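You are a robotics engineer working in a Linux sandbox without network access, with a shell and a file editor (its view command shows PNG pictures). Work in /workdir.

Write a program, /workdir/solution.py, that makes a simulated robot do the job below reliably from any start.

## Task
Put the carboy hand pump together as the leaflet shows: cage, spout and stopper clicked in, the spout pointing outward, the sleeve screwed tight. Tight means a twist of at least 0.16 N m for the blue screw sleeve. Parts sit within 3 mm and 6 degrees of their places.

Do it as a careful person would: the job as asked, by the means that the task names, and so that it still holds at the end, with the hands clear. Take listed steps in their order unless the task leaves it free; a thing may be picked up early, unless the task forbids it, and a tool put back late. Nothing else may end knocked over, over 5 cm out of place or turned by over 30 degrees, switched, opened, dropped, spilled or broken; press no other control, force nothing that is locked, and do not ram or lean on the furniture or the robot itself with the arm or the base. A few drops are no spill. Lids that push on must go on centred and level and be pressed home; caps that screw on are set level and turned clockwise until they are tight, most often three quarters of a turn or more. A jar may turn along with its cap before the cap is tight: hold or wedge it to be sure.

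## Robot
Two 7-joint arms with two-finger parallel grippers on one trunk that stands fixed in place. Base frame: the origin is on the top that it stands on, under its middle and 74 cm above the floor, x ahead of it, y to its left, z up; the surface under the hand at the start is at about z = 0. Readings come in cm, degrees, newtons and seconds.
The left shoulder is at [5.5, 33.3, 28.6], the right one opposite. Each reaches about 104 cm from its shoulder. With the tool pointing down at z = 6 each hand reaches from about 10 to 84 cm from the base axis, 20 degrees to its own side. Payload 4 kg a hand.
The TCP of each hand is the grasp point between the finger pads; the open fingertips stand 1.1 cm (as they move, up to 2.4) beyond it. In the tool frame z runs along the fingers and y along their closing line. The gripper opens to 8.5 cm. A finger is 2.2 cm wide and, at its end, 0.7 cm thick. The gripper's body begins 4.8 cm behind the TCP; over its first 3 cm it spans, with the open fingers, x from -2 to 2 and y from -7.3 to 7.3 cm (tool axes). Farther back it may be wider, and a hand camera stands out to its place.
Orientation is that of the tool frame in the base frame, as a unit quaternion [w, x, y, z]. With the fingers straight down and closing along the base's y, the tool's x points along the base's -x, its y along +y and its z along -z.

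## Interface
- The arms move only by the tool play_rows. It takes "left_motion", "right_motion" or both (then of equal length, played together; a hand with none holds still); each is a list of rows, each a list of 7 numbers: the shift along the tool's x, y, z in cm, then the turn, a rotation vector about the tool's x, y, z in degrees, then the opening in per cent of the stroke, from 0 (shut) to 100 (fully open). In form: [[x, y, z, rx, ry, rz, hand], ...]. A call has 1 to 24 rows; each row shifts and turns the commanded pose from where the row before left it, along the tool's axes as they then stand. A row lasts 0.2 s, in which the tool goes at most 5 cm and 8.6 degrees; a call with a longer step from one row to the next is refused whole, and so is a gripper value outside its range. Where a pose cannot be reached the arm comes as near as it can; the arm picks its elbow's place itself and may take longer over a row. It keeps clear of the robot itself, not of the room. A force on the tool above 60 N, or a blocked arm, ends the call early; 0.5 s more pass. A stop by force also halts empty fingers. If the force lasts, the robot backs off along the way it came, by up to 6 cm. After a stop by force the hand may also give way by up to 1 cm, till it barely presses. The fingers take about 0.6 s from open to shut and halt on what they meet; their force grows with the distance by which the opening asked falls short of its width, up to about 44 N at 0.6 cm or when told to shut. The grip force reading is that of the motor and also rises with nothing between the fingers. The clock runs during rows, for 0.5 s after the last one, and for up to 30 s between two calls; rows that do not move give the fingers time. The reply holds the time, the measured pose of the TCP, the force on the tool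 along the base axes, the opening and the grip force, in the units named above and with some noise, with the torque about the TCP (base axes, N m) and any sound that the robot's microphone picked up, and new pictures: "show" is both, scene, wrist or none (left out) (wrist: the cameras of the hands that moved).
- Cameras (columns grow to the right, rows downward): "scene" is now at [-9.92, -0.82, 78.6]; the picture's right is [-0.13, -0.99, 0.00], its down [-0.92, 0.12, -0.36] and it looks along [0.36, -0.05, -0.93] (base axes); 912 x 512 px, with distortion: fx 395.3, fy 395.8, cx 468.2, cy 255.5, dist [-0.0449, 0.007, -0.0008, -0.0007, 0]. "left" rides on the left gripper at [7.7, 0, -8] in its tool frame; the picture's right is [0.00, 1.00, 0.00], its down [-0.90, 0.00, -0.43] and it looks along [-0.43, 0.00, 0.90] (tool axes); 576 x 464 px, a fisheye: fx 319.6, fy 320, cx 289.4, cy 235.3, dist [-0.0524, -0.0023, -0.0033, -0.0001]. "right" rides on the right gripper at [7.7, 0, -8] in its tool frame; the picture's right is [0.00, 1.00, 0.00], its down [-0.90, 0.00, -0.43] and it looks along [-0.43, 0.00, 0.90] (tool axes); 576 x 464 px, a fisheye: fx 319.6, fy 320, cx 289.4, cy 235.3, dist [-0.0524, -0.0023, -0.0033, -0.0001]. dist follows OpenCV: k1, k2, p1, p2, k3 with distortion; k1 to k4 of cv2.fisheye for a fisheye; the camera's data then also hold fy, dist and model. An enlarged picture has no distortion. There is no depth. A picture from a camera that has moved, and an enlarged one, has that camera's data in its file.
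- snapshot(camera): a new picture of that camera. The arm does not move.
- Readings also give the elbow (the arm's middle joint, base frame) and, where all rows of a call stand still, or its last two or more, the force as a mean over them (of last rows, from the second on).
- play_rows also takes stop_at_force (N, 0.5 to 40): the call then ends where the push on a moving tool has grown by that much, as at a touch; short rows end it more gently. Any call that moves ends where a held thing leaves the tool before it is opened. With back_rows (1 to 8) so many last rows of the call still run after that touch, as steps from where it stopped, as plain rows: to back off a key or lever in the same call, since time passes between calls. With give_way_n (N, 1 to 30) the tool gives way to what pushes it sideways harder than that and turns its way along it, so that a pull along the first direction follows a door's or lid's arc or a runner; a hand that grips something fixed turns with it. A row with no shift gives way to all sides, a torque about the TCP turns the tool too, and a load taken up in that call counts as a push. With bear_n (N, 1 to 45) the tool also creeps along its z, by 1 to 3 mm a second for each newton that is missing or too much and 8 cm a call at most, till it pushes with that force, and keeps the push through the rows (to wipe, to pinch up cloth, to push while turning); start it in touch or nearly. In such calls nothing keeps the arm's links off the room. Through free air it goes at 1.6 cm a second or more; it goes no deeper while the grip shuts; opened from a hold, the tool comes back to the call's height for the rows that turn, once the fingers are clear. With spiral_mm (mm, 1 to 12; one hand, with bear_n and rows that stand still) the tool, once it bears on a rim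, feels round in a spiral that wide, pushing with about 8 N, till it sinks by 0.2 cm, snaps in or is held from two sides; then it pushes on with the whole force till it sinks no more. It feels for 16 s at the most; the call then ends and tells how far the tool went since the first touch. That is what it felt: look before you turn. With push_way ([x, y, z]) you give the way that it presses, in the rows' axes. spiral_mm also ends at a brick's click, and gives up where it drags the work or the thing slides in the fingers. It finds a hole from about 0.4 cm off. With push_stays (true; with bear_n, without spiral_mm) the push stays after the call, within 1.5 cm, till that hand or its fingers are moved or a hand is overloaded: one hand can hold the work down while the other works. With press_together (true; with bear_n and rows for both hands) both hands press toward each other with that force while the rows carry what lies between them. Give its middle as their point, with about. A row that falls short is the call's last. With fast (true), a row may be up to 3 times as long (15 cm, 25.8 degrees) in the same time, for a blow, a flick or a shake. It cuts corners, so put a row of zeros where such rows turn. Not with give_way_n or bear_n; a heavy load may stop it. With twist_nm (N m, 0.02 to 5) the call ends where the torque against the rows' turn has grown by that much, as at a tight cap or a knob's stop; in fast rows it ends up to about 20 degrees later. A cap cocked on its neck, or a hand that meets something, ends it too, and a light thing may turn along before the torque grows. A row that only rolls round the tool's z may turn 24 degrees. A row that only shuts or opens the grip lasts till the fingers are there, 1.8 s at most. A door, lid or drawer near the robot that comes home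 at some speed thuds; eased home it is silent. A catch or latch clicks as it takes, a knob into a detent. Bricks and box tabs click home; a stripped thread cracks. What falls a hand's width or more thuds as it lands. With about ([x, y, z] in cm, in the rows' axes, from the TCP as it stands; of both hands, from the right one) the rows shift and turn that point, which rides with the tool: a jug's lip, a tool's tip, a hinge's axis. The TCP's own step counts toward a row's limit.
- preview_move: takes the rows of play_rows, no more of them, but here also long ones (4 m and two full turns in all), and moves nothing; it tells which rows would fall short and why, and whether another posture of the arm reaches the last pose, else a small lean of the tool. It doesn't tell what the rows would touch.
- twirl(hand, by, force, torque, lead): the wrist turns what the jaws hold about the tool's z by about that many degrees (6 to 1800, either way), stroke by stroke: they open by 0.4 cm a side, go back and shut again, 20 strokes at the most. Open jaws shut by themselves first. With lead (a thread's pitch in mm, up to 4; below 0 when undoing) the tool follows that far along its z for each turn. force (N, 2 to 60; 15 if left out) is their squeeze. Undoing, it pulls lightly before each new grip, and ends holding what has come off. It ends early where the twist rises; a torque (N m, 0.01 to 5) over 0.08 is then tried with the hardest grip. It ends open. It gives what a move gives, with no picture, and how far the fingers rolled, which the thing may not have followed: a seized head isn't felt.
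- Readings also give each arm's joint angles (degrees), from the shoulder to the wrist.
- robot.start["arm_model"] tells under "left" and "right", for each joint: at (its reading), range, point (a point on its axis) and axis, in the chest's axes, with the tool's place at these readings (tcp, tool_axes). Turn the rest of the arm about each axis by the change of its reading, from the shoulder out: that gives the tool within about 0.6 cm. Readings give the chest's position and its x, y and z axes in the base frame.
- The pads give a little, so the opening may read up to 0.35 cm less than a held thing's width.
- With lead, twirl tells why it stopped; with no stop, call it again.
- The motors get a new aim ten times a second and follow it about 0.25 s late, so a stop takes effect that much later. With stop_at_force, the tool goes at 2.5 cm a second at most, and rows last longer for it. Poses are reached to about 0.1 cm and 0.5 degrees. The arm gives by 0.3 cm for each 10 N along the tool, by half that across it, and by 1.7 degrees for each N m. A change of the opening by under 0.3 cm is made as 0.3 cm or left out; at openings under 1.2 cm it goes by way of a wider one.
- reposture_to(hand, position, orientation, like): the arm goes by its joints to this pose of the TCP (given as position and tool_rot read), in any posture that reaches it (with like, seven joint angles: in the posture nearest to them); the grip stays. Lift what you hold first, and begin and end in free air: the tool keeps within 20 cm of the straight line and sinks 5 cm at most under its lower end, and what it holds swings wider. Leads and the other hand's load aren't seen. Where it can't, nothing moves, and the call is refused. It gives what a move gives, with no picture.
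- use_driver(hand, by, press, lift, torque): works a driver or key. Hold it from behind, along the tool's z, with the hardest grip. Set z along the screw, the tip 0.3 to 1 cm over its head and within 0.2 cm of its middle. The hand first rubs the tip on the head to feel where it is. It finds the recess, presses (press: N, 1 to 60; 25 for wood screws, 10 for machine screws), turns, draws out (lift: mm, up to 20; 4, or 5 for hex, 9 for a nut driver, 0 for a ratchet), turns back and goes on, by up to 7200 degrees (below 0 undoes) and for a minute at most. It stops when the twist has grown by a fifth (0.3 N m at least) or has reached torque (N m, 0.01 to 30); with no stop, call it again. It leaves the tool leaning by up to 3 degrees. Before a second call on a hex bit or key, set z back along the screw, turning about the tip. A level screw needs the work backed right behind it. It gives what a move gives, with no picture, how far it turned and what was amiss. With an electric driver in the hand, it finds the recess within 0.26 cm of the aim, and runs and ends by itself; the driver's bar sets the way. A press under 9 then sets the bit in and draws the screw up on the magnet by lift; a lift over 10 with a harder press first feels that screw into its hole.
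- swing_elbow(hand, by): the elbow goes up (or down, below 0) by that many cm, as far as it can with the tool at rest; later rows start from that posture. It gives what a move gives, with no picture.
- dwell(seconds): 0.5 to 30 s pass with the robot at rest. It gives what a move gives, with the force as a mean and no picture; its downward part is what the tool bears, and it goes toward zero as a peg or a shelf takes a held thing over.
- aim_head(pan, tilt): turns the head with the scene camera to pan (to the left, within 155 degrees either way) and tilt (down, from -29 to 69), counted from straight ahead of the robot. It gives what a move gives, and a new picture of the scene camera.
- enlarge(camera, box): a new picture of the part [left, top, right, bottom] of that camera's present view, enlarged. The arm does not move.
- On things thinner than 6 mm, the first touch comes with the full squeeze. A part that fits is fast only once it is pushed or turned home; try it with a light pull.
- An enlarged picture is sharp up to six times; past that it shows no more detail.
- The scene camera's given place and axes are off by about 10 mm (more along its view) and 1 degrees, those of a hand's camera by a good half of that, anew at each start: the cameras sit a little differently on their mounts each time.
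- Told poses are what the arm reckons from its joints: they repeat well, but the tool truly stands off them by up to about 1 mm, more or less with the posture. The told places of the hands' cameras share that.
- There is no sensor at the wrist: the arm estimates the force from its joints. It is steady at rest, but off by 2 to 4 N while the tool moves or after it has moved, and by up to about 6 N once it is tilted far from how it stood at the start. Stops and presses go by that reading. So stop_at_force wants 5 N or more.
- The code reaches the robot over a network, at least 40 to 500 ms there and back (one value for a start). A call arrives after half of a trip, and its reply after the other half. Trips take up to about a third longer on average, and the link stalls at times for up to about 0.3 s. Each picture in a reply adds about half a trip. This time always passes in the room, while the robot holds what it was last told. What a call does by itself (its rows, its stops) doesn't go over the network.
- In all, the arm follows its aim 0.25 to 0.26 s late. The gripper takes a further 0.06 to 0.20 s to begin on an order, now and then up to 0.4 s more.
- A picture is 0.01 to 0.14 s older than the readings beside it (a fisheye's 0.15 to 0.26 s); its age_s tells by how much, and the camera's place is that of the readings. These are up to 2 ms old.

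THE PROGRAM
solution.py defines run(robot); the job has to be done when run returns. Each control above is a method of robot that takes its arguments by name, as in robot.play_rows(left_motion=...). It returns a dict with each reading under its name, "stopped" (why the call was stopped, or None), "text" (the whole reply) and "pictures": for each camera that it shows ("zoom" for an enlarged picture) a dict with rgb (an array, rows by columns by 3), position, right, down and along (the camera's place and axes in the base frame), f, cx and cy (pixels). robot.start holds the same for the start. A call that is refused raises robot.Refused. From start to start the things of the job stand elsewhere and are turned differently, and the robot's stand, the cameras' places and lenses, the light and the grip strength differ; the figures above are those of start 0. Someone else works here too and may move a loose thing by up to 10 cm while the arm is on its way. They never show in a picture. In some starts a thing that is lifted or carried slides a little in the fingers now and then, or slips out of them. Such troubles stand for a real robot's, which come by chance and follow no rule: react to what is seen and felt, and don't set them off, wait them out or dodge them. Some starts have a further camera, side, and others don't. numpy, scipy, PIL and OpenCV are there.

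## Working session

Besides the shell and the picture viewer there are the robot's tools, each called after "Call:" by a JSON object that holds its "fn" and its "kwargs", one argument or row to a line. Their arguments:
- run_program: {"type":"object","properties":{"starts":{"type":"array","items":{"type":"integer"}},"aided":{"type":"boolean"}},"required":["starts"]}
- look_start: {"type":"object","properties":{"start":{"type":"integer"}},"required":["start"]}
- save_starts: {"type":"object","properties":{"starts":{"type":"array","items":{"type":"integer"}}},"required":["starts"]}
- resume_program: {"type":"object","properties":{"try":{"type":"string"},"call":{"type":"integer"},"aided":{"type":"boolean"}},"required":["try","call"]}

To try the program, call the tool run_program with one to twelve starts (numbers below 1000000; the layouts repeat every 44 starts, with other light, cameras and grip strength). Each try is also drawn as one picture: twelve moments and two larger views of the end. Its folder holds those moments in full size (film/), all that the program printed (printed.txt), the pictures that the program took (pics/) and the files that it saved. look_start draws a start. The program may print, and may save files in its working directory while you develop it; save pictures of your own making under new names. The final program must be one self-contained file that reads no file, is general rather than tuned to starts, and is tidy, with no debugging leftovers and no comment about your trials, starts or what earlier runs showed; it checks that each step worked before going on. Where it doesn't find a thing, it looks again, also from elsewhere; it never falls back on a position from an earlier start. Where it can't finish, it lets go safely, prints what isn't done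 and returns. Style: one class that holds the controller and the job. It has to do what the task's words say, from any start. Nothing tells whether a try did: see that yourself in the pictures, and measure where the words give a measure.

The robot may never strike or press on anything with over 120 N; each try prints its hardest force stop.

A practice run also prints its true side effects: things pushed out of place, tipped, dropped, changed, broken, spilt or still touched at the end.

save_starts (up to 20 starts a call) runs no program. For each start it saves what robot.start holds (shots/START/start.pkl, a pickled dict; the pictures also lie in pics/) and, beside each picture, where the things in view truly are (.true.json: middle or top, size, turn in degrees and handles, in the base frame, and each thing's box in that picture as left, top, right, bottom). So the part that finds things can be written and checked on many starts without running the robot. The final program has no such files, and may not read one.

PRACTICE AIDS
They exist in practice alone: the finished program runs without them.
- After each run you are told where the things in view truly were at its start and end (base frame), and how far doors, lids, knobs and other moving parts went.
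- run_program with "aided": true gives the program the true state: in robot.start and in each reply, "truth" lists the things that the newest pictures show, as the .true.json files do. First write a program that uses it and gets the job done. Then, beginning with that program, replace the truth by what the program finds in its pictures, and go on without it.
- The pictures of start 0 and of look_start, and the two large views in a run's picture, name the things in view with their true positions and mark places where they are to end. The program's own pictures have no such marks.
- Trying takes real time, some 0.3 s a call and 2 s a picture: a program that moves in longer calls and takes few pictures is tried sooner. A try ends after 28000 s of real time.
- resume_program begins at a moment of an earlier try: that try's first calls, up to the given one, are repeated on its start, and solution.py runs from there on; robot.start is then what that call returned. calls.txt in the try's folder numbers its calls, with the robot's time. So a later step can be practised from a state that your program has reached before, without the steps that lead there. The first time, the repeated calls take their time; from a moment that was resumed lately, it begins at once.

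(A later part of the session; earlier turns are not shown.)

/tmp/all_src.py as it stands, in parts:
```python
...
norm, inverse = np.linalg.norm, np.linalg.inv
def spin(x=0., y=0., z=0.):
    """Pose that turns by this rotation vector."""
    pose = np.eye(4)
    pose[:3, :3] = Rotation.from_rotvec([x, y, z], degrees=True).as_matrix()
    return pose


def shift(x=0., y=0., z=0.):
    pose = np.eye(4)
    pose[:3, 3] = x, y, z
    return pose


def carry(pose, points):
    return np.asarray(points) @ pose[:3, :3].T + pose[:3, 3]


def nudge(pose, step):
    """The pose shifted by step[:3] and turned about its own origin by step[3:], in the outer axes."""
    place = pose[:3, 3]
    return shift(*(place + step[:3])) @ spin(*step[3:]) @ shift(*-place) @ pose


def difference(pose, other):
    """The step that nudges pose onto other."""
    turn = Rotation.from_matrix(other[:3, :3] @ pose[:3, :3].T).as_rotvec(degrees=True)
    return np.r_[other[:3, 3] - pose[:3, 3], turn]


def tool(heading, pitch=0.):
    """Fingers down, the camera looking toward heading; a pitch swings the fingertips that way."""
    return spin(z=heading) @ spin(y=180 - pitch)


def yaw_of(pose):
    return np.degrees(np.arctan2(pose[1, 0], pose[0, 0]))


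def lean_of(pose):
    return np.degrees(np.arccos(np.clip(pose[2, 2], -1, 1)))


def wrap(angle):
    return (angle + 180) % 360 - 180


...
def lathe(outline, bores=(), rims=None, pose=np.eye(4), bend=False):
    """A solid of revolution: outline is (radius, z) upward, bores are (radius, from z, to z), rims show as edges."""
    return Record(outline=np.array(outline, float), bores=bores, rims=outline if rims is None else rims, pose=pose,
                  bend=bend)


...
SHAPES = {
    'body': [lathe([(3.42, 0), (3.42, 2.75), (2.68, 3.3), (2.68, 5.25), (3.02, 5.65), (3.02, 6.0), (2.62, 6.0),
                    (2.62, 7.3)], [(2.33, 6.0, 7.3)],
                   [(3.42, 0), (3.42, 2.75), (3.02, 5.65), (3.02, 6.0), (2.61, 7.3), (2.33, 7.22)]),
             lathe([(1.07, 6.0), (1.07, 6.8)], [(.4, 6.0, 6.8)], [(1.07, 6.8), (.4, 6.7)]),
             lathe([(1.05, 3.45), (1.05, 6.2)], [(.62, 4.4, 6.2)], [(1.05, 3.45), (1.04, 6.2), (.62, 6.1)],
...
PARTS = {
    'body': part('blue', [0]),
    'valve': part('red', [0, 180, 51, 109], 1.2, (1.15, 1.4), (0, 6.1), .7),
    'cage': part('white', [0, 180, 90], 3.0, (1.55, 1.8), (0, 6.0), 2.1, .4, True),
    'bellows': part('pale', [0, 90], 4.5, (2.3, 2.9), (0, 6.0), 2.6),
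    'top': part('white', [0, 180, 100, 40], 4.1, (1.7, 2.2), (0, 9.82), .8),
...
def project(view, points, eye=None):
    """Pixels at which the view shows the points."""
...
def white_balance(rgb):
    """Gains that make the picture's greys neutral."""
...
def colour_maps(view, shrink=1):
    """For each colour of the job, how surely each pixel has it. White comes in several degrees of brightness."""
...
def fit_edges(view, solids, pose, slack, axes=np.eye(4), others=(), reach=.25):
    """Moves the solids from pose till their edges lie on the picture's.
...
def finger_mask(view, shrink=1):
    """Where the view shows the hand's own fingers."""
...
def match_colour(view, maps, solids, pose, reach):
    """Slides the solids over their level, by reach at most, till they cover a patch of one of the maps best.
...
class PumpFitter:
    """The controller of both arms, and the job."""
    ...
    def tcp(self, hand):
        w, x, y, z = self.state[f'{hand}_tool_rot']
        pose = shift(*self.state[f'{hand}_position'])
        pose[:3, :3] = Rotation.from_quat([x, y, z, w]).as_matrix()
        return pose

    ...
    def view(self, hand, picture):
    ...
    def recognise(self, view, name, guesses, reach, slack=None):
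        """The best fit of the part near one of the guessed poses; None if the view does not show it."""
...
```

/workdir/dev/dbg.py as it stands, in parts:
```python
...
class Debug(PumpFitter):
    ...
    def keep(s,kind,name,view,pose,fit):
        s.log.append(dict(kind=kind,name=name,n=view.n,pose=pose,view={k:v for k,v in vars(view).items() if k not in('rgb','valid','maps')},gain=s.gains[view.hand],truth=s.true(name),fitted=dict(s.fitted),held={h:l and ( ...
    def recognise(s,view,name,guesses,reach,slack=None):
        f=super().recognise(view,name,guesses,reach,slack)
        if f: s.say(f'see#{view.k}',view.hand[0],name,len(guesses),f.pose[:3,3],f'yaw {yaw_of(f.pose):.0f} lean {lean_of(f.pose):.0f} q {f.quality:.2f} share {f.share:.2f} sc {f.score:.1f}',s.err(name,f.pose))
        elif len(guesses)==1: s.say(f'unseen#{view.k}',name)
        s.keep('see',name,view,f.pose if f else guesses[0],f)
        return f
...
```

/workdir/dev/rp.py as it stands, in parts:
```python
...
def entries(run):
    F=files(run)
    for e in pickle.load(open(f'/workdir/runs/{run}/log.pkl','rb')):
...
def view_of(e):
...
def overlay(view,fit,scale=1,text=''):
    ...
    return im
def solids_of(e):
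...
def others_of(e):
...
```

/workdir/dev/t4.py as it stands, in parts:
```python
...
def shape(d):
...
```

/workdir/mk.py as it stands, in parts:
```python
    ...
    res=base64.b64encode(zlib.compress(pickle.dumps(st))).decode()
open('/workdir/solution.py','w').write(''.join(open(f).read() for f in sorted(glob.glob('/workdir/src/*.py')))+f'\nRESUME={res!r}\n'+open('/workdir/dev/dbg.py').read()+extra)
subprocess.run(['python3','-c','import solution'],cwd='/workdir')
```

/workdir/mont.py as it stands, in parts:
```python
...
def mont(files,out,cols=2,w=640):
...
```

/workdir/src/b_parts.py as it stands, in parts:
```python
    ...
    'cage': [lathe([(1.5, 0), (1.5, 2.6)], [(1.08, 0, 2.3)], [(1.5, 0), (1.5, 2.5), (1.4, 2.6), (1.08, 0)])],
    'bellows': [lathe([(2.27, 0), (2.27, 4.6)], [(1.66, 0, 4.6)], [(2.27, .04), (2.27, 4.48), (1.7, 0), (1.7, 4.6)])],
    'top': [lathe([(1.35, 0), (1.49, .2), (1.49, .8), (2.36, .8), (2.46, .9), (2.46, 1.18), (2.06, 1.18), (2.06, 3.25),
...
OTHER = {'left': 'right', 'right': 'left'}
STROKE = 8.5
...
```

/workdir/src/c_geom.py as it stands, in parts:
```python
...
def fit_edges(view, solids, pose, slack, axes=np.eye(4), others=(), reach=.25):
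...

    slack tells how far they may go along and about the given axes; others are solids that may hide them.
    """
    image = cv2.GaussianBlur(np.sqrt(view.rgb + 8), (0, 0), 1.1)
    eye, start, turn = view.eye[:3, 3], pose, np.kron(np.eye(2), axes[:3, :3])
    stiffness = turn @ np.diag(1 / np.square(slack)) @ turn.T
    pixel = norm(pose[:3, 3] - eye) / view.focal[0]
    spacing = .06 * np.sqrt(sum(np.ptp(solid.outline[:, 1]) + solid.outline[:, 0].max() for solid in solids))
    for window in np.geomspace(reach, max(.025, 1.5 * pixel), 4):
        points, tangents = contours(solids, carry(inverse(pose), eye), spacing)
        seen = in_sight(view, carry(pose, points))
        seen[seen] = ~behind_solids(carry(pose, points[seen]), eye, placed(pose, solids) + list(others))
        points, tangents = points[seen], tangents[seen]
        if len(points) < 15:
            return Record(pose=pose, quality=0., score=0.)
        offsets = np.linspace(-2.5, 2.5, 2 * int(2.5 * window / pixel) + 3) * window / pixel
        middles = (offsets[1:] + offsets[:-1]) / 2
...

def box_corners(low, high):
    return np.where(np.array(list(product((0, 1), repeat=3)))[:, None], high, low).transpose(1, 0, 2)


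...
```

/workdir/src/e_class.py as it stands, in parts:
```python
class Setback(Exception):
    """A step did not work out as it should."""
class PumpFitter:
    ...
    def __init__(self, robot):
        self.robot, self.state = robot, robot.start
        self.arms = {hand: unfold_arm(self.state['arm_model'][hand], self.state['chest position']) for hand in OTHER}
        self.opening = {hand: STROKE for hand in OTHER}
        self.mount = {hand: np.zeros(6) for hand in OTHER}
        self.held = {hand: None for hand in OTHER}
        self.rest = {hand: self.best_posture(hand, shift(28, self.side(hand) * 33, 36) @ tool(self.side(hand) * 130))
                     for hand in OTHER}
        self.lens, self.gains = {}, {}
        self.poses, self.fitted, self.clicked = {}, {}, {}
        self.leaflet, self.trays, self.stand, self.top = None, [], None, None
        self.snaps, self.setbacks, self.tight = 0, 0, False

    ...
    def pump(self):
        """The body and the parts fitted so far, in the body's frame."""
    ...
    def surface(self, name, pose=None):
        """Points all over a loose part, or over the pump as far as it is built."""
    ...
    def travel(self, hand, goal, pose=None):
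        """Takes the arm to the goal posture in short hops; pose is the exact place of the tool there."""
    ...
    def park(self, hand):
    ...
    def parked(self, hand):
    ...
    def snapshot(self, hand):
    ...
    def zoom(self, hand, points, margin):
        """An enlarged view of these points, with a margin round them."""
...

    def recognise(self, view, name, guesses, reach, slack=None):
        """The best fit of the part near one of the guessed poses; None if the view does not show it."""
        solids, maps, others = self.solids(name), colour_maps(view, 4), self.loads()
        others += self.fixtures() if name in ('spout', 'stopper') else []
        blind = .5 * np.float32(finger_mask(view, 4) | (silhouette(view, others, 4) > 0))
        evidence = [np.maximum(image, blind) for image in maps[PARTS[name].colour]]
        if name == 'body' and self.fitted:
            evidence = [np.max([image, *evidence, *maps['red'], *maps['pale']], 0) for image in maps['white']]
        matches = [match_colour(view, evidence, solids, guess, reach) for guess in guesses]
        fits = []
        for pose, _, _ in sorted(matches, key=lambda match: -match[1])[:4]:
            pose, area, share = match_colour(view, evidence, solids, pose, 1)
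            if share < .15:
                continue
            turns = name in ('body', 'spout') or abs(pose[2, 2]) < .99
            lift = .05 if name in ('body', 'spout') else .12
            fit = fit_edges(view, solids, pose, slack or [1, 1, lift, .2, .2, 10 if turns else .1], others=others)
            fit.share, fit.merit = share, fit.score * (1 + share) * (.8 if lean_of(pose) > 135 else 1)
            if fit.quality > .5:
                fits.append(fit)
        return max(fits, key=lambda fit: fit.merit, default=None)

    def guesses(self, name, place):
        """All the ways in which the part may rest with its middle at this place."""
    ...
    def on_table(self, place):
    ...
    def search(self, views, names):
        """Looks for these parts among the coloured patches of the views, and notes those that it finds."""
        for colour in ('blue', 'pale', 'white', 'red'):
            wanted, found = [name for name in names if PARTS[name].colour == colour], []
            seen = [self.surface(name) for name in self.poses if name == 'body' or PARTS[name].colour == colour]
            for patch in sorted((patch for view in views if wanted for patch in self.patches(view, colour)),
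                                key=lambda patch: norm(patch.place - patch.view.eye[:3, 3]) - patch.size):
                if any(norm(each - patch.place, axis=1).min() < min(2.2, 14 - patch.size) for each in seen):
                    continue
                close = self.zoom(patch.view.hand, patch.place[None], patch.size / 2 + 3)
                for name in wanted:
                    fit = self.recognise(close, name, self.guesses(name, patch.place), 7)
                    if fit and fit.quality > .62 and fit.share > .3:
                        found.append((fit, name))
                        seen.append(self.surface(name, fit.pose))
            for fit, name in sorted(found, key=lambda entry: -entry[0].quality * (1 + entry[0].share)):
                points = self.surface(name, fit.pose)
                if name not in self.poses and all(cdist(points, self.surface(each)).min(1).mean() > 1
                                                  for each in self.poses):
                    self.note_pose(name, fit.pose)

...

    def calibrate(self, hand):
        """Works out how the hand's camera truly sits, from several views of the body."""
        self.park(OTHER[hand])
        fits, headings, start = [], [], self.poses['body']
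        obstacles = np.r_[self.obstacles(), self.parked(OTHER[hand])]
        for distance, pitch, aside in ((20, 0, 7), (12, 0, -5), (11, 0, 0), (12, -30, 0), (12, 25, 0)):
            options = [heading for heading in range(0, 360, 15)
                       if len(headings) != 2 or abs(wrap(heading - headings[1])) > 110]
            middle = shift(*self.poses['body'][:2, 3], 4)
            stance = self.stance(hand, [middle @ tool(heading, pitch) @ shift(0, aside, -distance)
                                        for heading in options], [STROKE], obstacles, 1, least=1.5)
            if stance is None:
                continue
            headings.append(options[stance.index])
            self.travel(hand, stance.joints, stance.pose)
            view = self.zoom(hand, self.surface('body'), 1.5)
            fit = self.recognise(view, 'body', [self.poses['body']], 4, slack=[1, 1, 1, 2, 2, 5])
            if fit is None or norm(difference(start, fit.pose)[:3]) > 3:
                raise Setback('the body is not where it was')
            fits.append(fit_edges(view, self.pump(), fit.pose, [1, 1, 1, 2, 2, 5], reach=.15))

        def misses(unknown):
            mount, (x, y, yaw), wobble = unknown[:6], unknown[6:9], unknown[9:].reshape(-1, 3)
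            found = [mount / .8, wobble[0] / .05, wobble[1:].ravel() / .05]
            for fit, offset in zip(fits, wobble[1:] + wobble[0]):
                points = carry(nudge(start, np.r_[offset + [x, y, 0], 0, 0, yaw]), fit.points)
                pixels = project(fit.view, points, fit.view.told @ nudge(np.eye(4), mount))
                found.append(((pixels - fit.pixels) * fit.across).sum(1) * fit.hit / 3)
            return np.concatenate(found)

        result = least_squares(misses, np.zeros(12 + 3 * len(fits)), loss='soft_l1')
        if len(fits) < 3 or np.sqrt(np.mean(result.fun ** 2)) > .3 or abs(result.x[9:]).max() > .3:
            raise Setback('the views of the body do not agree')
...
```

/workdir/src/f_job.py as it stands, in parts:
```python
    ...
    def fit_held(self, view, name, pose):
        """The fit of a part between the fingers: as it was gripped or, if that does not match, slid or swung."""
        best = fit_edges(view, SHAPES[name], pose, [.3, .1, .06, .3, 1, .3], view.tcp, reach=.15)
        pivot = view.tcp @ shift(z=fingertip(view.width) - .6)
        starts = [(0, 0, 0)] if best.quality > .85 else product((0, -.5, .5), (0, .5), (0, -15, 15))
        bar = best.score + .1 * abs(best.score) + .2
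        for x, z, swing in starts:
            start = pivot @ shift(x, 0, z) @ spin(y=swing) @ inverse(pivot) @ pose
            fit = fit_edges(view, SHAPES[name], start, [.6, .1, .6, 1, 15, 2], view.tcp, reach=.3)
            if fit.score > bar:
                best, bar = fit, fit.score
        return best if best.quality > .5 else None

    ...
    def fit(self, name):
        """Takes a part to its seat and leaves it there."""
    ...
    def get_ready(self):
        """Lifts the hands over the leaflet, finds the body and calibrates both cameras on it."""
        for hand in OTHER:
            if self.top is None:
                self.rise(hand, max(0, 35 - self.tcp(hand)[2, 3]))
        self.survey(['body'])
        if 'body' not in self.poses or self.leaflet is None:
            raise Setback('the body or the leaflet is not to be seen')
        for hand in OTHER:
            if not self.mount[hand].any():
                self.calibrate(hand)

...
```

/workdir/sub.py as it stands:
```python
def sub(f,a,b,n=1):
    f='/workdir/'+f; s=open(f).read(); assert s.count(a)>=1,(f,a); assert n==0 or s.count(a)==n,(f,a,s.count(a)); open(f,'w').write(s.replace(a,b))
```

```bash
cd /workdir/dev && cat > t6.py <<'E'
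from rp import *
ims=[]
for run,k in (('020_start1',132),('020_start1',154),('020_start6',154),('020_start6',158)):
    e=[e for e in entries(run) if e['view']['k']==k][0]; v=view_of(e); I=inverse(v.tcp)
    R=[fit_edges(v,SHAPES['spout'],v.tcp@shift(x)@I@e['prior'],[.3,.1,.06,.3,1,.3],v.tcp,reach=.1) for x in (0,-.15,.15,.3)]
    print(run,k,[(difference(I@e['prior'],I@f.pose)[[0,2,4]],round(f.quality,2),round(f.score,1)) for f in R],'true',difference(I@e['prior'],I@e['truth']))
    f=max(R,key=lambda f:f.score)
    S=4; im=overlay(v,f,S); c=np.int32(project(v,carry(f.pose,[0,0,1.5]))*S); h=200
    im=cv2.copyMakeBorder(im,h,h,h,h,0)[c[1]:c[1]+2*h,c[0]:c[0]+2*h]
    cv2.imwrite(f'/tmp/k{len(ims)}.png',im); ims.append(f'/tmp/k{len(ims)}.png')
os.system('python3 /workdir/mont.py /tmp/m.png 4 400 '+' '.join(ims))
E
python3 t6.py | sed 's/array//g; s/np.float64//g; s/  */ /g'
```

```text
020_start1 132 [(([ 0.01, -0.03, -0.48]), (0.7), (4.5)), (([ 0.01, -0.03, -0.43]), (0.7), (4.5)), (([ 0.01, -0.04, -0.41]), (0.71), (4.5)), (([ 0.15, -0. , -2.89]), (0.45), (2.6))] true [ 0.05 0.05 0.01 0.12 -0.03 -0.3 ]
020_start1 154 [(([-0.01, -0.03, -0.36]), (0.75), (4.6)), (([-0.01, -0.03, -0.37]), (0.75), (4.7)), (([ 0. , -0.04, -0.32]), (0.77), (4.9)), (([ 0.14, -0.02, -3.24]), (0.32), (1.1))] true [ 0.07 0.02 -0.01 0.04 -0.04 -0.23]
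020_start6 154 [(([-0.08, -0.08, -0.51]), (0.83), (6.5)), (([-0.09, -0.08, -0.53]), (0.83), (6.4)), (([ 0.14, -0.04, -1.82]), (0.66), (4.3)), (([ 0.15, -0.05, -1.77]), (0.66), (4.1))] true [-0. -0.02 -0.07 -0.11 0.01 0.26]
020_start6 158 [(([ 0.1 , -0.03, -1.73]), (0.69), (4.4)), (([-0.15, -0.05, -0.48]), (0.87), (6.9)), (([ 0.11, -0.04, -1.6 ]), (0.7), (4.5)), (([ 0.11, -0.04, -1.54]), (0.7), (4.5))] true [-0.08 -0.02 -0.04 0.28 -0.07 -1.13]
```

View /tmp/m.png

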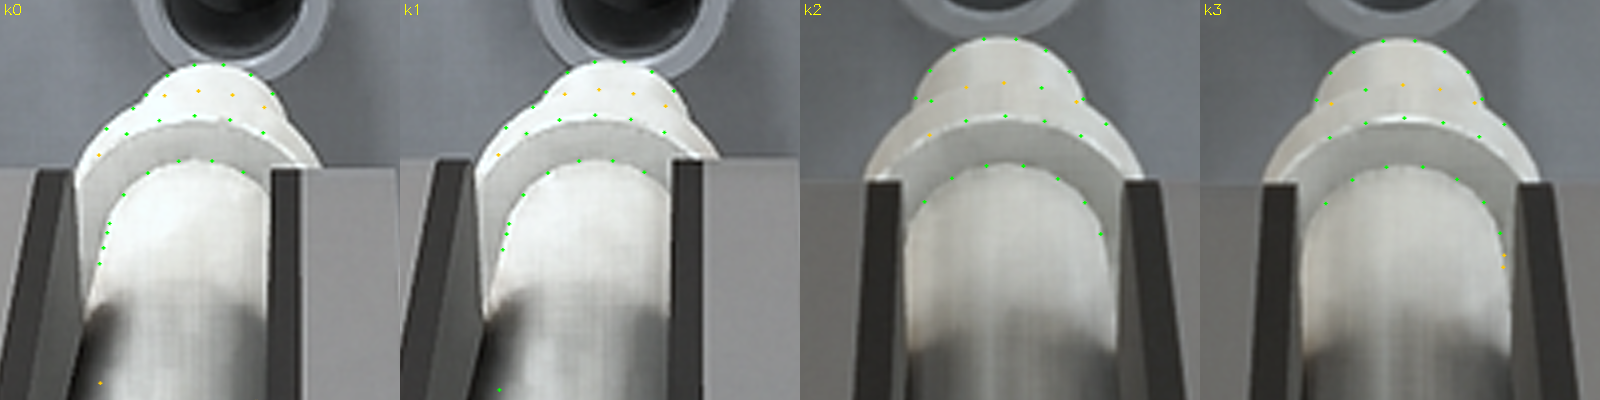

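```bash
cd /workdir && python3 - <<'E'
from sub import sub
sub('src/f_job.py','''        best = fit_edges(view, SHAPES[name], pose, [.3, .1, .06, .3, 1, .3], view.tcp, reach=.15)
''','''        best = max((fit_edges(view, SHAPES[name], shift(*x * view.tcp[:3, 0]) @ pose, [.3, .1, .06, .3, 1, .3],
                              view.tcp, reach=.1) for x in (0, -.15, .15)), key=lambda each: each.score)
''')
sub('src/f_job.py','''        bar = best.score + .1 * abs(best.score) + .2
''','''        bar, proof = best.score + .1 * abs(best.score) + .2, max(best.quality + .15, .75) * (name == 'spout')
''')
sub('src/f_job.py','''            if fit.score > bar:
''','''            if fit.score > bar and fit.quality > proof:
''')
E
cat >> dev/rp.py <<'E'
def stub(e):
    s=PumpFitter.__new__(PumpFitter); s.fitted=e['fitted']; s.stand=e.get('stand'); s.trays=[]; s.calibrated={'left','right'}
    s.loads=lambda:others_of(e); return s
_H={'valve':2,'cage':2.6,'bellows':4.6,'top':3.7,'sleeve':5.3,'stopper':2}
def error(name,pose,T):
    if name in _H:
        c=[0,0,_H[name]/2]; return np.r_[carry(pose,c)-carry(T,c),abs(lean_of(pose)-lean_of(T))]
    return difference(T,pose)[[0,1,2,5]]
E
cat > dev/t8.py <<'E'
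# close looks: recognise from truth+noise
from rp import *
from multiprocessing import Pool
def job(e):
    v=view_of(e); s=stub(e); rng=np.random.default_rng(e['view']['k'])
    T=e['truth']; prior=nudge(T,np.r_[rng.normal(size=2)*.2,0,0,0,rng.normal()*2])
    f=s.recognise(v,e['name'],[prior],3.5)
    return e['run'],v.k,e['name'],norm(T[:3,3]-v.eye[:3,3]),f and f.quality,f and error(e['name'],f.pose,T),f and f.share
if __name__=='__main__':
    E={}
    for run in sys.argv[2:]:
        for e in entries(run):
            if e['kind']=='see' and e['truth'] is not None and e['file'] and e['name'] in sys.argv[1].split(',') and (e['name']=='body' or e['name'] not in e['fitted']):
                v=e['view']; T=e['truth']
                if e['name'] not in('body','spout') and lean_of(T)>1: continue
                if np.allclose(v['eye'],v['told']): continue
                p=project(Record(**v),carry(T,[0,0,1]))/(2*v['centre'].max())
                sz=cv2.imread(e['file']).shape; p=project(Record(**v),carry(T,[0,0,1]))/sz[1::-1]
                if (abs(p-.5)<.3).all() and norm(T[:3,3]-v['eye'][:3,3])<28: E[run,v['k'],e['name']]=e
    R=Pool(2).map(job,list(E.values())[:400])
    for name in sys.argv[1].split(','):
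        A=[r for r in R if r[2]==name]; G=[r for r in A if r[4]]
        if G: print(name,len(A),'unseen',[(r[0][-1],r[1]) for r in A if not r[4]],'q',np.percentile([r[4] for r in G],[0,20,50]),'err',np.percentile(abs(np.array([r[5] for r in G])),[50,100],axis=0).ravel(),'low',[(r[0][-1],r[1],round(r[4],2)) for r in G if r[4]<.7][:8])
E
cd dev; time python3 t8.py valve,cage,bellows,top,sleeve,spout,stopper 018_start2 020_start0 020_start1 020_start6 020_start9 | sed 's/np.float64//g'
```

```text
valve 4 unseen [] q [0.9  0.9  0.91] err [0.04 0.06 0.11 0.03 0.04 0.16 0.16 0.03] low []
cage 7 unseen [('1', 47), ('6', 58), ('6', 60), ('9', 71), ('9', 73)] q [0.91 0.92 0.93] err [0.07 0.03 0.02 0.03 0.08 0.05 0.03 0.04] low []
bellows 10 unseen [] q [0.5  0.58 0.76] err [0.08 0.05 0.06 0.14 0.17 0.14 0.14 0.19] low [('1', 64, (0.59)), ('1', 70, (0.55)), ('1', 92, (0.67)), ('6', 74, (0.69)), ('6', 76, (0.5))]
top 6 unseen [] q [0.77 0.8  0.84] err [0.02 0.02 0.01 0.08 0.07 0.06 0.09 0.09] low []
sleeve 5 unseen [] q [0.76 0.84 0.87] err [0.05 0.03 0.1  0.09 0.07 0.14 0.11 0.13] low []
spout 3 unseen [('1', 197)] q [0.56 0.62 0.72] err [0.33 0.1  0.03 0.39 0.59 0.1  0.05 0.42] low [('1', 157, (0.56))]
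real	0m17.656s
user	0m15.453s
sys	0m1.533s
```

```bash
cd /workdir/dev && cat > t9.py <<'E'
# overlay of the fit from the truth: t9.py name run:k ...
from rp import *
name=sys.argv[1]; ims=[]
for a in sys.argv[2:]:
    run,k=a.split(':'); e=[e for e in entries(run) if e['view']['k']==int(k) and e['name']==name][0]; v=view_of(e)
    f=fit_edges(v,solids_of(e),e['truth'],[1,1,.12,.2,.2,5],others=others_of(e))
    m=colour_maps(v,4); print(a,error(name,f.pose,e['truth']),round(f.quality,2),'share',match_colour(v,m[PARTS[name].colour],solids_of(e),e['truth'],1)[2],'dist',norm(e['truth'][:3,3]-v.eye[:3,3]).round(1))
    im=overlay(v,f,700/v.rgb.shape[0],f'      q{f.quality:.2f}'); cv2.imwrite(f'/tmp/k{len(ims)}.png',im); ims.append(f'/tmp/k{len(ims)}.png')
os.system(f'python3 /workdir/mont.py /tmp/m{name}.png 4 400 '+' '.join(ims))
E
python3 t9.py cage 020_start1:47 020_start6:58 020_start6:60 020_start9:71; python3 t9.py bellows 020_start1:64 020_start1:70 020_start6:74 020_start6:76; python3 -c "
import cv2,numpy as np; cv2.imwrite('/tmp/m.png',np.vstack([cv2.imread('/tmp/mcage.png'),cv2.imread('/tmp/mbellows.png')]))"
```

```text
020_start1:47 [-0.07  0.06  0.06  0.06] 0.95 share 0.38439074429598724 dist 17.6
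020_start6:58 [-0.04  0.21  0.01  0.05] 0.97 share 0.40263705666089966 dist 16.0
020_start6:60 [-0.01  0.1  -0.    0.01] 0.92 share 0.5715295700799852 dist 16.0
020_start9:71 [ 0.02 -0.07 -0.01  0.03] 0.95 share 0.4391936091066317 dist 15.6
020_start1:64 [-0.18 -0.1  -0.12  0.17] 0.59 share 0.9065636800631935 dist 18.8
020_start1:70 [-0.15 -0.07 -0.06  0.2 ] 0.55 share 0.9259578491830583 dist 18.7
020_start6:74 [ 0.02 -0.05  0.01  0.15] 0.82 share 0.908020749866453 dist 20.1
020_start6:76 [-0.08 -0.1  -0.15  0.16] 0.52 share 0.889922035940259 dist 20.1
```

View /tmp/m.png

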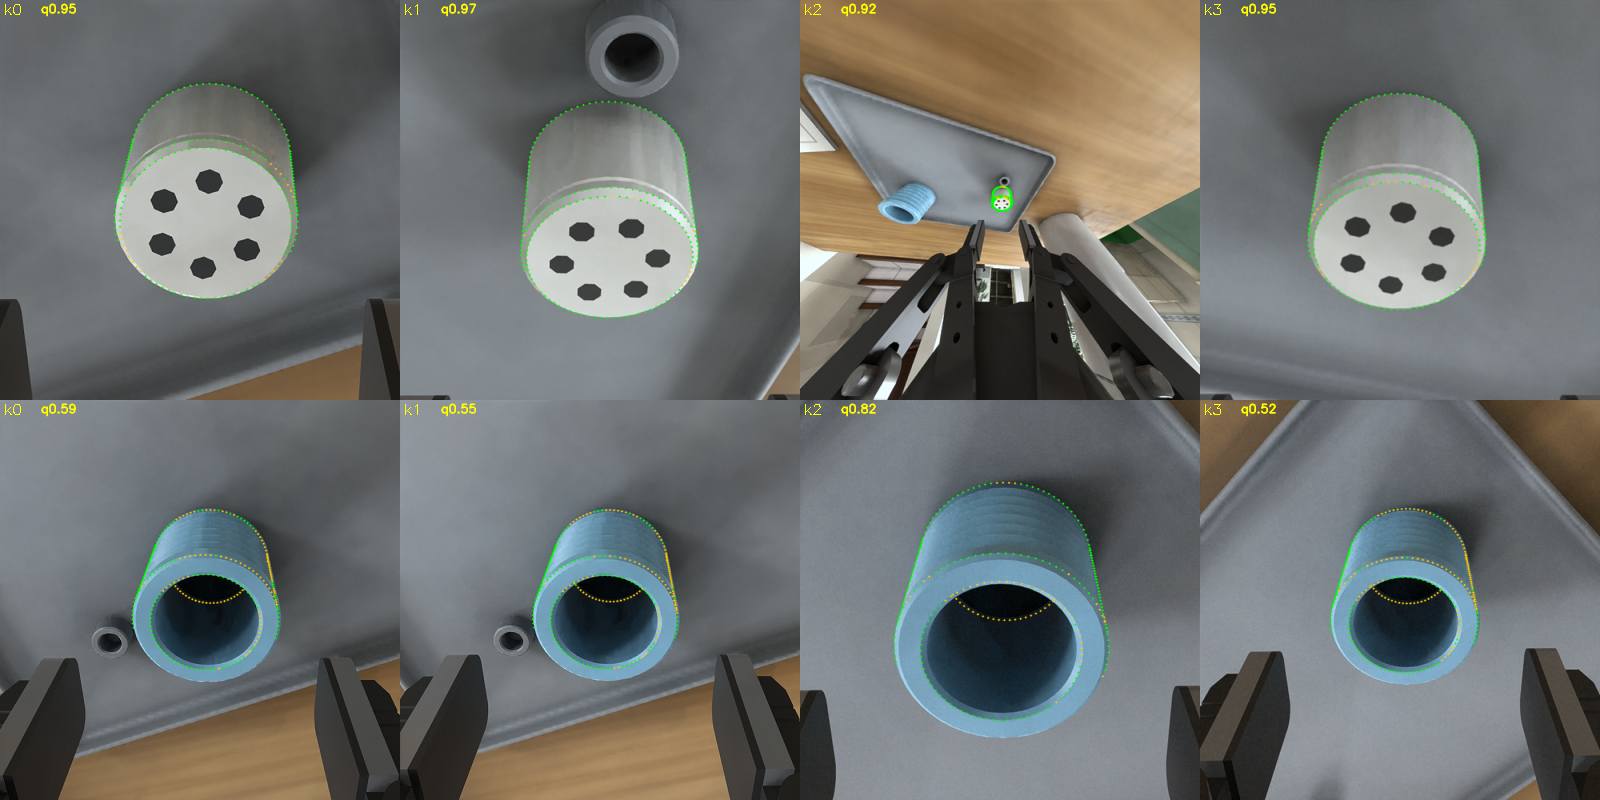

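```bash
cd /workdir/dev && cat t4.py | head -50
```

```text
from rp import *
import copy
name=sys.argv[1]
V=[(view_of(e),e['prior'],[.3,.1,.1,.3,1,.3],True,[]) for e in entries('018_start2') if e['kind']=='held' and e['name']==name][:3]
S=[e for e in entries('018_start2') if e['kind']=='see' and e['name']==name and e['q'] and e['q']>.6 and not (name=='body' and e['fitted'])]
V+=[(view_of(e),e['pose'],[.3,.3,.05,.2,.2,2],False,others_of(e)) for e in S[-8:]]
V+=[(view_of(e),e['prior'],[.3,.3,.1,.2,.2,.1],False,[]) for e in entries('019_start2') if e['name']==name and name!='valve']
print(name,len(V))
S0=SHAPES[name]
keys=sorted({(i,a,round(float(pt[a]),3)) for i,s in enumerate(S0) for pt in s.rims for a in (0,1)}|{(i,0,round(float(pt[0]),3)) for i,s in enumerate(S0) if len(s.rims) for pt in s.outline})
def shape(d):
    out=[]
    for i,s in enumerate(S0):
        f=lambda pt:[pt[a]+d.get((i,a,round(float(pt[a]),3)),0) for a in (0,1)]
        o=np.array([f(p) for p in s.outline]); o[:,1]=np.maximum.accumulate(o[:,1])
        out.append(Record(outline=o,bores=[(f((r,0))[0],f((0,l))[1],f((0,h))[1]) for r,l,h in s.bores],rims=[f(p) for p in s.rims],pose=s.pose))
    return out
def ev(d,show=False):
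    F=[fit_edges(v,shape(d),T,s,v.tcp if h else np.eye(4),reach=.15,others=o) for v,T,s,h,o in V]
    if show: print(np.array([f.quality for f in F]))
    return np.mean([f.quality+f.hit.mean() for f in F])
d={}; b=ev(d,1)
for step in (.04,.02):
    for k in keys:
        for s in (step,-step):
            while abs(d.get(k,0)+s)<.17:
                q={**d,k:d.get(k,0)+s}; c=ev(q)
                if c>b+.006: d,b=q,c
                else: break
print({(i,'rz'[a],v):round(x,2) for (i,a,v),x in d.items()},b); ev(d,1)
```

```bash
cd /workdir/dev && python3 - <<'E'
import re
s=open('t4.py').read()
a=s.index("V=[(view_of"); b=s.index("print(name,len(V))")
s=s[:a]+'''V=[]
for run in sys.argv[2:]:
    A=[e for e in entries(run) if e['name']==name and e['truth'] is not None]
    V+=[(view_of(e),e['prior'],[.3,.1,.1,.3,1,.3],True,[]) for e in A if e['kind']=='held' and e['q']][:1]
    B=[e for e in A if e['kind']=='see' and e['q'] and e['q']>.5 and name not in e['fitted'] and abs(error(name,e['pose'],e['truth'])).max()<.5 and not np.allclose(e['view']['eye'],e['view']['told'])]
    V+=[(view_of(e),e['truth'],[.3,.3,.04,.2,.2,2],False,others_of(e)) for e in B[-2:]]
'''+s[b:]
s=s.replace("pose=s.pose))","pose=s.pose,bend=s.bend))")
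open('t4.py','w').write(s)
E
cd /workdir && python3 - <<'E'
from sub import sub
sub('src/b_parts.py',"""[lathe([(2.27, 0), (2.27, 4.6)], [(1.66, 0, 4.6)], [(2.27, .04), (2.27, 4.48), (1.7, 0), (1.7, 4.6)])],""",
"""[lathe([(2.24, 0), (2.24, 4.6)], [(1.66, 0, 4.6)], [(2.24, 0), (2.24, 4.6), (1.7, 4.6), (1.7, 0)])],""")
sub('src/c_geom.py','max(.025, 1.5 * pixel)','max(.035, 1.5 * pixel)')
E
cd dev; time python3 t4.py bellows 018_start2 020_start0 020_start1 020_start6 020_start9 | sed 's/np.float64//g'
```

```text
bellows 12
[0.71 0.72 0.76 0.71 0.86 0.62 0.68 0.73 0.81 0.68 0.86 0.85]
{(0, 'r', 1.7): 0.04, (0, 'z', 0.0): 0.12, (0, 'r', 2.24): 0.02} 1.5943366940056911
[0.87 0.73 0.91 0.84 0.87 0.88 0.79 0.77 0.85 0.84 0.84 0.9 ]
real	0m10.786s
user	0m10.079s
sys	0m0.116s
```

```bash
cd /workdir && python3 - <<'E'
from sub import sub
sub('src/b_parts.py',"""[lathe([(2.24, 0), (2.24, 4.6)], [(1.66, 0, 4.6)], [(2.24, 0), (2.24, 4.6), (1.7, 4.6), (1.7, 0)])],""",
"""[lathe([(2.2, 0), (2.26, .12), (2.26, 4.6)], [(1.7, 0, 4.6)],
                      [(2.26, .12), (2.26, 4.6), (1.74, 4.6), (1.74, 0)])],""")
sub('src/e_class.py','''    def recognise(self, view, name, guesses, reach, slack=None):''','''    def recognise(self, view, name, guesses, reach):''')
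sub('src/e_class.py','''        matches = [match_colour(view, evidence, solids, guess, reach) for guess in guesses]
        fits = []
        for pose, _, _ in sorted(matches, key=lambda match: -match[1])[:4]:
            pose, area, share = match_colour(view, evidence, solids, pose, 1)
            if share < .15:
                continue
            turns = name in ('body', 'spout') or abs(pose[2, 2]) < .99
            lift = .05 if name in ('body', 'spout') else .12
            fit = fit_edges(view, solids, pose, slack or [1, 1, lift, .2, .2, 10 if turns else .1], others=others)
''','''        matches = sorted((match_colour(view, evidence, solids, guess, reach) for guess in guesses),
                         key=lambda match: -match[1])
        matches = [match_colour(view, evidence, solids, match[0], 1) for match in matches[:4]]
        if len(guesses) == 1:
            matches.append((guesses[0], *match_colour(view, evidence, solids, guesses[0], .2)[1:]))
        fits = []
        for pose, _, share in matches:
            if share < .15:
                continue
            turn = 10 if name in ('body', 'spout') or abs(pose[2, 2]) < .99 else .1
            lift = .05 if name in ('body', 'spout') else .12
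            slack = [1, 1, lift, .2, .2, turn] if view.hand in self.calibrated else [1, 1, 1, 2, 2, turn]
            fit = fit_edges(view, solids, pose, slack, others=others)
''')
sub('src/e_class.py','''        self.lens, self.gains = {}, {}
''','''        self.lens, self.gains, self.calibrated = {}, {}, set()
''')
sub('src/e_class.py',"if fit and fit.quality > .62 and fit.share > .3:","if fit and fit.quality > .62 and fit.share > .3 and self.on_table(fit.pose[:3, 3]):")
s=open('src/e_class.py').read()
a=s.index('    def calibrate(self, hand):')
s=s[:a]+'''    def calibrate(self, hand):
        """Works out how the hand's camera truly sits, from several views of the body."""
        self.park(OTHER[hand])
        fits, headings, agreed = [], [], False
        obstacles = np.r_[self.obstacles(), self.parked(OTHER[hand])]
        for distance, pitch, aside in ((22, 0, 7), (13, 0, -5), (11, 0, 0), (12, -30, 0), (12, 25, 0)):
            options = [heading for heading in range(0, 360, 15)
                       if len(headings) != 2 or abs(wrap(heading - headings[1])) > 110]
            middle = shift(*self.poses['body'][:2, 3], 4)
            stance = self.stance(hand, [middle @ tool(heading, pitch) @ shift(0, aside, -distance)
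                                        for heading in options], [STROKE], obstacles, 1, least=1.5)
            if stance is None:
                continue
            headings.append(options[stance.index])
            self.travel(hand, stance.joints, stance.pose)
            fit = self.recognise(self.zoom(hand, self.surface('body'), 2.5), 'body', [self.poses['body']], 5)
            if fit and fit.quality > .65:
                fits.append(fit_edges(fit.view, self.pump(), fit.pose, [1, 1, 1, 2, 2, 5], reach=.15))
                self.mount[hand], self.poses['body'], agreed = adjust_mount(fits, self.poses['body'])
        if len(fits) < 3 or not agreed:
            self.mount[hand] = np.zeros(6)
            raise Setback('the views of the body do not agree')
        self.calibrated.add(hand)

'''
open('src/e_class.py','w').write(s)
sub('src/c_geom.py','''def box_corners(low, high):''','''def adjust_mount(fits, pose):
    """The camera's offset and the pose on the table that explain these fits of one thing, and whether they do."""
    start = shift(*pose[:2, 3]) @ spin(z=yaw_of(pose))

    def misses(unknown):
        mount, (x, y, yaw), wobble = unknown[:6], unknown[6:9], unknown[9:].reshape(-1, 3)
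        found = [mount / .8, wobble.ravel() / .05]
        for fit, offset in zip(fits, wobble[1:] + wobble[0]):
            points = carry(nudge(start, np.r_[offset + [x, y, 0], 0, 0, yaw]), fit.points)
            pixels = project(fit.view, points, fit.view.told @ nudge(np.eye(4), mount))
            found.append(((pixels - fit.pixels) * fit.across).sum(1) * fit.hit / 3)
        return np.concatenate(found)

    result = least_squares(misses, np.zeros(12 + 3 * len(fits)), loss='soft_l1')
    agreed = np.sqrt(np.mean(result.fun ** 2)) < .3 and abs(result.x[9:]).max() < .3
    return result.x[:6], nudge(start, np.r_[result.x[6:8], 0, 0, 0, result.x[8]]), agreed


def box_corners(low, high):''')
sub('src/f_job.py','if not self.mount[hand].any():','if hand not in self.calibrated:')
sub('dev/dbg.py','''    def recognise(s,view,name,guesses,reach,slack=None):
        f=super().recognise(view,name,guesses,reach,slack)''','''    def snapshot(s,hand):
        v=super().snapshot(hand); s.keep('snap','body',v,None,None); s.log[-1]['all']=dict(s.truth); return v
    def recognise(s,view,name,guesses,reach):
        f=super().recognise(view,name,guesses,reach)''')
sub('dev/dbg.py',"fitted=dict(s.fitted),","fitted=dict(s.fitted),stand=s.stand,")
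E
cd dev; python3 t8.py valve,cage,bellows,top,sleeve,spout,stopper 018_start2 020_start0 020_start1 020_start6 020_start9 | sed 's/np.float64//g'; ls ../runs/020_start0/pics | head -8; cat ../runs/020_start0/pics/00[1-3]*.json | head -c 700; W=250 ../lg 020_start0 0 200 | grep leaflet | head -4
```

```text
valve 4 unseen [] q [0.93 0.94 0.95] err [0.04 0.06 0.1  0.02 0.04 0.15 0.12 0.02] low []
cage 7 unseen [] q [0.91 0.92 0.96] err [0.04 0.08 0.02 0.02 0.08 0.21 0.06 0.04] low []
bellows 10 unseen [] q [0.58 0.66 0.84] err [0.06 0.03 0.07 0.09 0.13 0.13 0.15 0.17] low [('1', 64, (0.65)), ('1', 70, (0.66)), ('6', 76, (0.58))]
top 6 unseen [] q [0.85 0.86 0.89] err [0.02 0.02 0.03 0.05 0.07 0.06 0.1  0.06] low []
sleeve 5 unseen [] q [0.76 0.85 0.88] err [0.05 0.03 0.1  0.08 0.07 0.14 0.11 0.13] low []
spout 3 unseen [('1', 197)] q [0.56 0.62 0.72] err [0.33 0.1  0.03 0.39 0.59 0.1  0.05 0.42] low [('1', 157, (0.56))]
000_left.json
000_left.png
000_right.json
000_right.png
000_scene.json
000_scene.png
006_right.json
006_right.png
[9] leaflet (([43.5, -60.5]), -93) trays [(([25.5, 28.]), 0), (([24.5, -18.]), 0)] [([49.1, 3.1], -89.0), ([24.3, -18.5], -92.0), ([25.2, 28.2], -89.0)]
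[18] leaflet (([7., 66.]), 90) trays [(([25. , 29.5]), 0), (([24.5, -18.]), 0)] [([49.1, 3.1], -89.0), ([24.3, -18.5], -92.0), ([25.2, 28.2], -89.0)]
[25] leaflet (([40. , 2.5]), 0) trays [(([25., 28.]), 0), (([24.5, -17.5]), 0)] [([49.1, 3.1], -89.0), ([24.3, -18.5], -92.0), ([25.2, 28.2], -89.0)]
[33] leaflet (([39.5, 3.]), 0) trays [(([25., 29.]), 178), (([24.5, -17.5]), 0)] [([49.1, 3.1], -89.0), ([24.3, -18.5], -92.0), ([25.2, 28.2], -89.0)]cat: '../runs/020_start0/pics/00[1-3]*.json': No such file or directory
```

```bash
cd /workdir/dev && cat >> rp.py <<'E'
def snap_from(png,gain=None):
    j=json.load(open(png[:-3]+'json')); rgb=cv2.imread(png)[...,::-1]
    told=shift(*j['position']); told[:3,:3]=Rotation.from_matrix(np.transpose([j[k] for k in('right','down','along')])).as_matrix()
    M=shift(7.7,0,-8); M[:3,:3]=Rotation.from_matrix(np.transpose([[0,1,0],[-.9,0,-.43],[-.43,0,.9]])).as_matrix()
    v=Record(rgb=np.float32(rgb*white_balance(rgb)),tcp=told@inverse(M),width=8.5,told=told,eye=told,focal=np.array([j['f'],j.get('fy',j['f'])]),centre=np.array([j['cx'],j['cy']]),dist=j.get('dist'))
    lit = cv2.erode(np.uint8(cv2.blur(v.rgb.max(2), (5, 5)) > 14), np.ones((7, 7), np.uint8))
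    v.valid=np.float32(lit*~finger_mask(v)); v.maps=colour_maps(v); return v
E
ls ../runs/020_start0/pics/*.png | head -7; python3 ../mont.py /tmp/m.png 4 480 ../runs/020_start0/pics/006_right.png ../runs/020_start0/pics/009_left.png ../runs/020_start0/pics/000_scene.png ../shots/7/pics/*scene.png
```

```text
../runs/020_start0/pics/000_left.png
../runs/020_start0/pics/000_right.png
../runs/020_start0/pics/000_scene.png
../runs/020_start0/pics/006_right.png
../runs/020_start0/pics/011_left.png
../runs/020_start0/pics/012_zoom.png
../runs/020_start0/pics/014_zoom.png[ WARN:0@0.038] global loadsave.cpp:275 findDecoder imread_('../runs/020_start0/pics/009_left.png'): can't open/read file: check file path/integrity
Traceback (most recent call last):
  File "/workdir/dev/../mont.py", line 14, in <module>
    mont(sys.argv[4:],sys.argv[1],int(sys.argv[2]),int(sys.argv[3]))
    ~~~~^^^^^^^^^^^^^^^^^^^^^^^^^^^^^^^^^^^^^^^^^^^^^^^^^^^^^^^^^^^^
  File "/workdir/dev/../mont.py", line 6, in mont
    im=cv2.resize(im,(w,int(im.shape[0]*w/im.shape[1])),interpolation=cv2.INTER_AREA if im.shape[1]>w else cv2.INTER_CUBIC)
                            ^^^^^^^^
AttributeError: 'NoneType' object has no attribute 'shape'
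```

View /tmp/m.png

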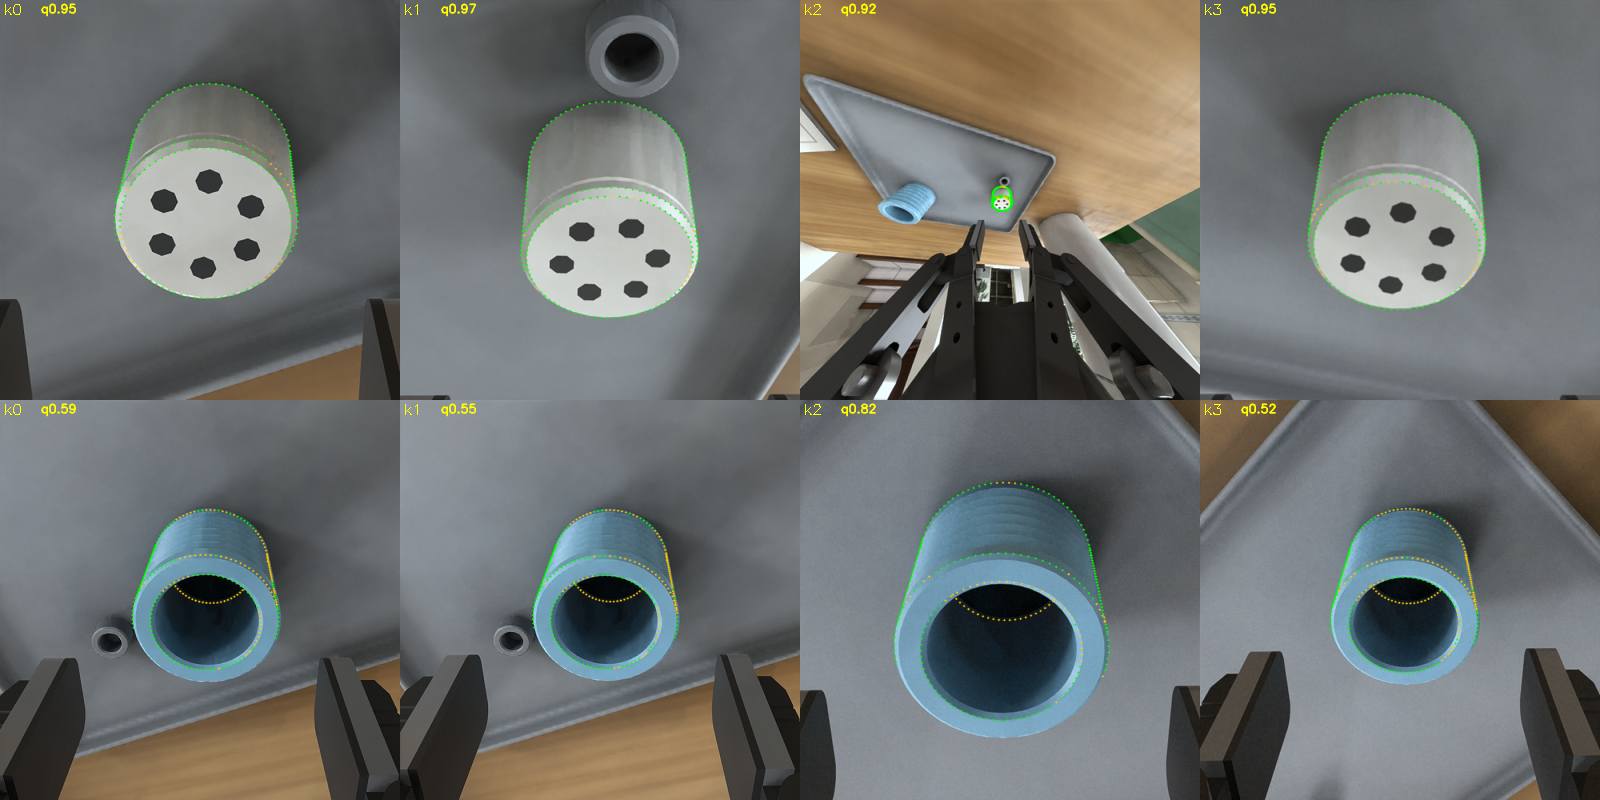

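```bash
cd /workdir/dev && python3 ../mont.py /tmp/m.png 3 560 ../runs/020_start0/pics/006_right.png ../runs/020_start0/pics/011_left.png ../runs/020_start0/pics/000_scene.png
```

```text
(no output)
```

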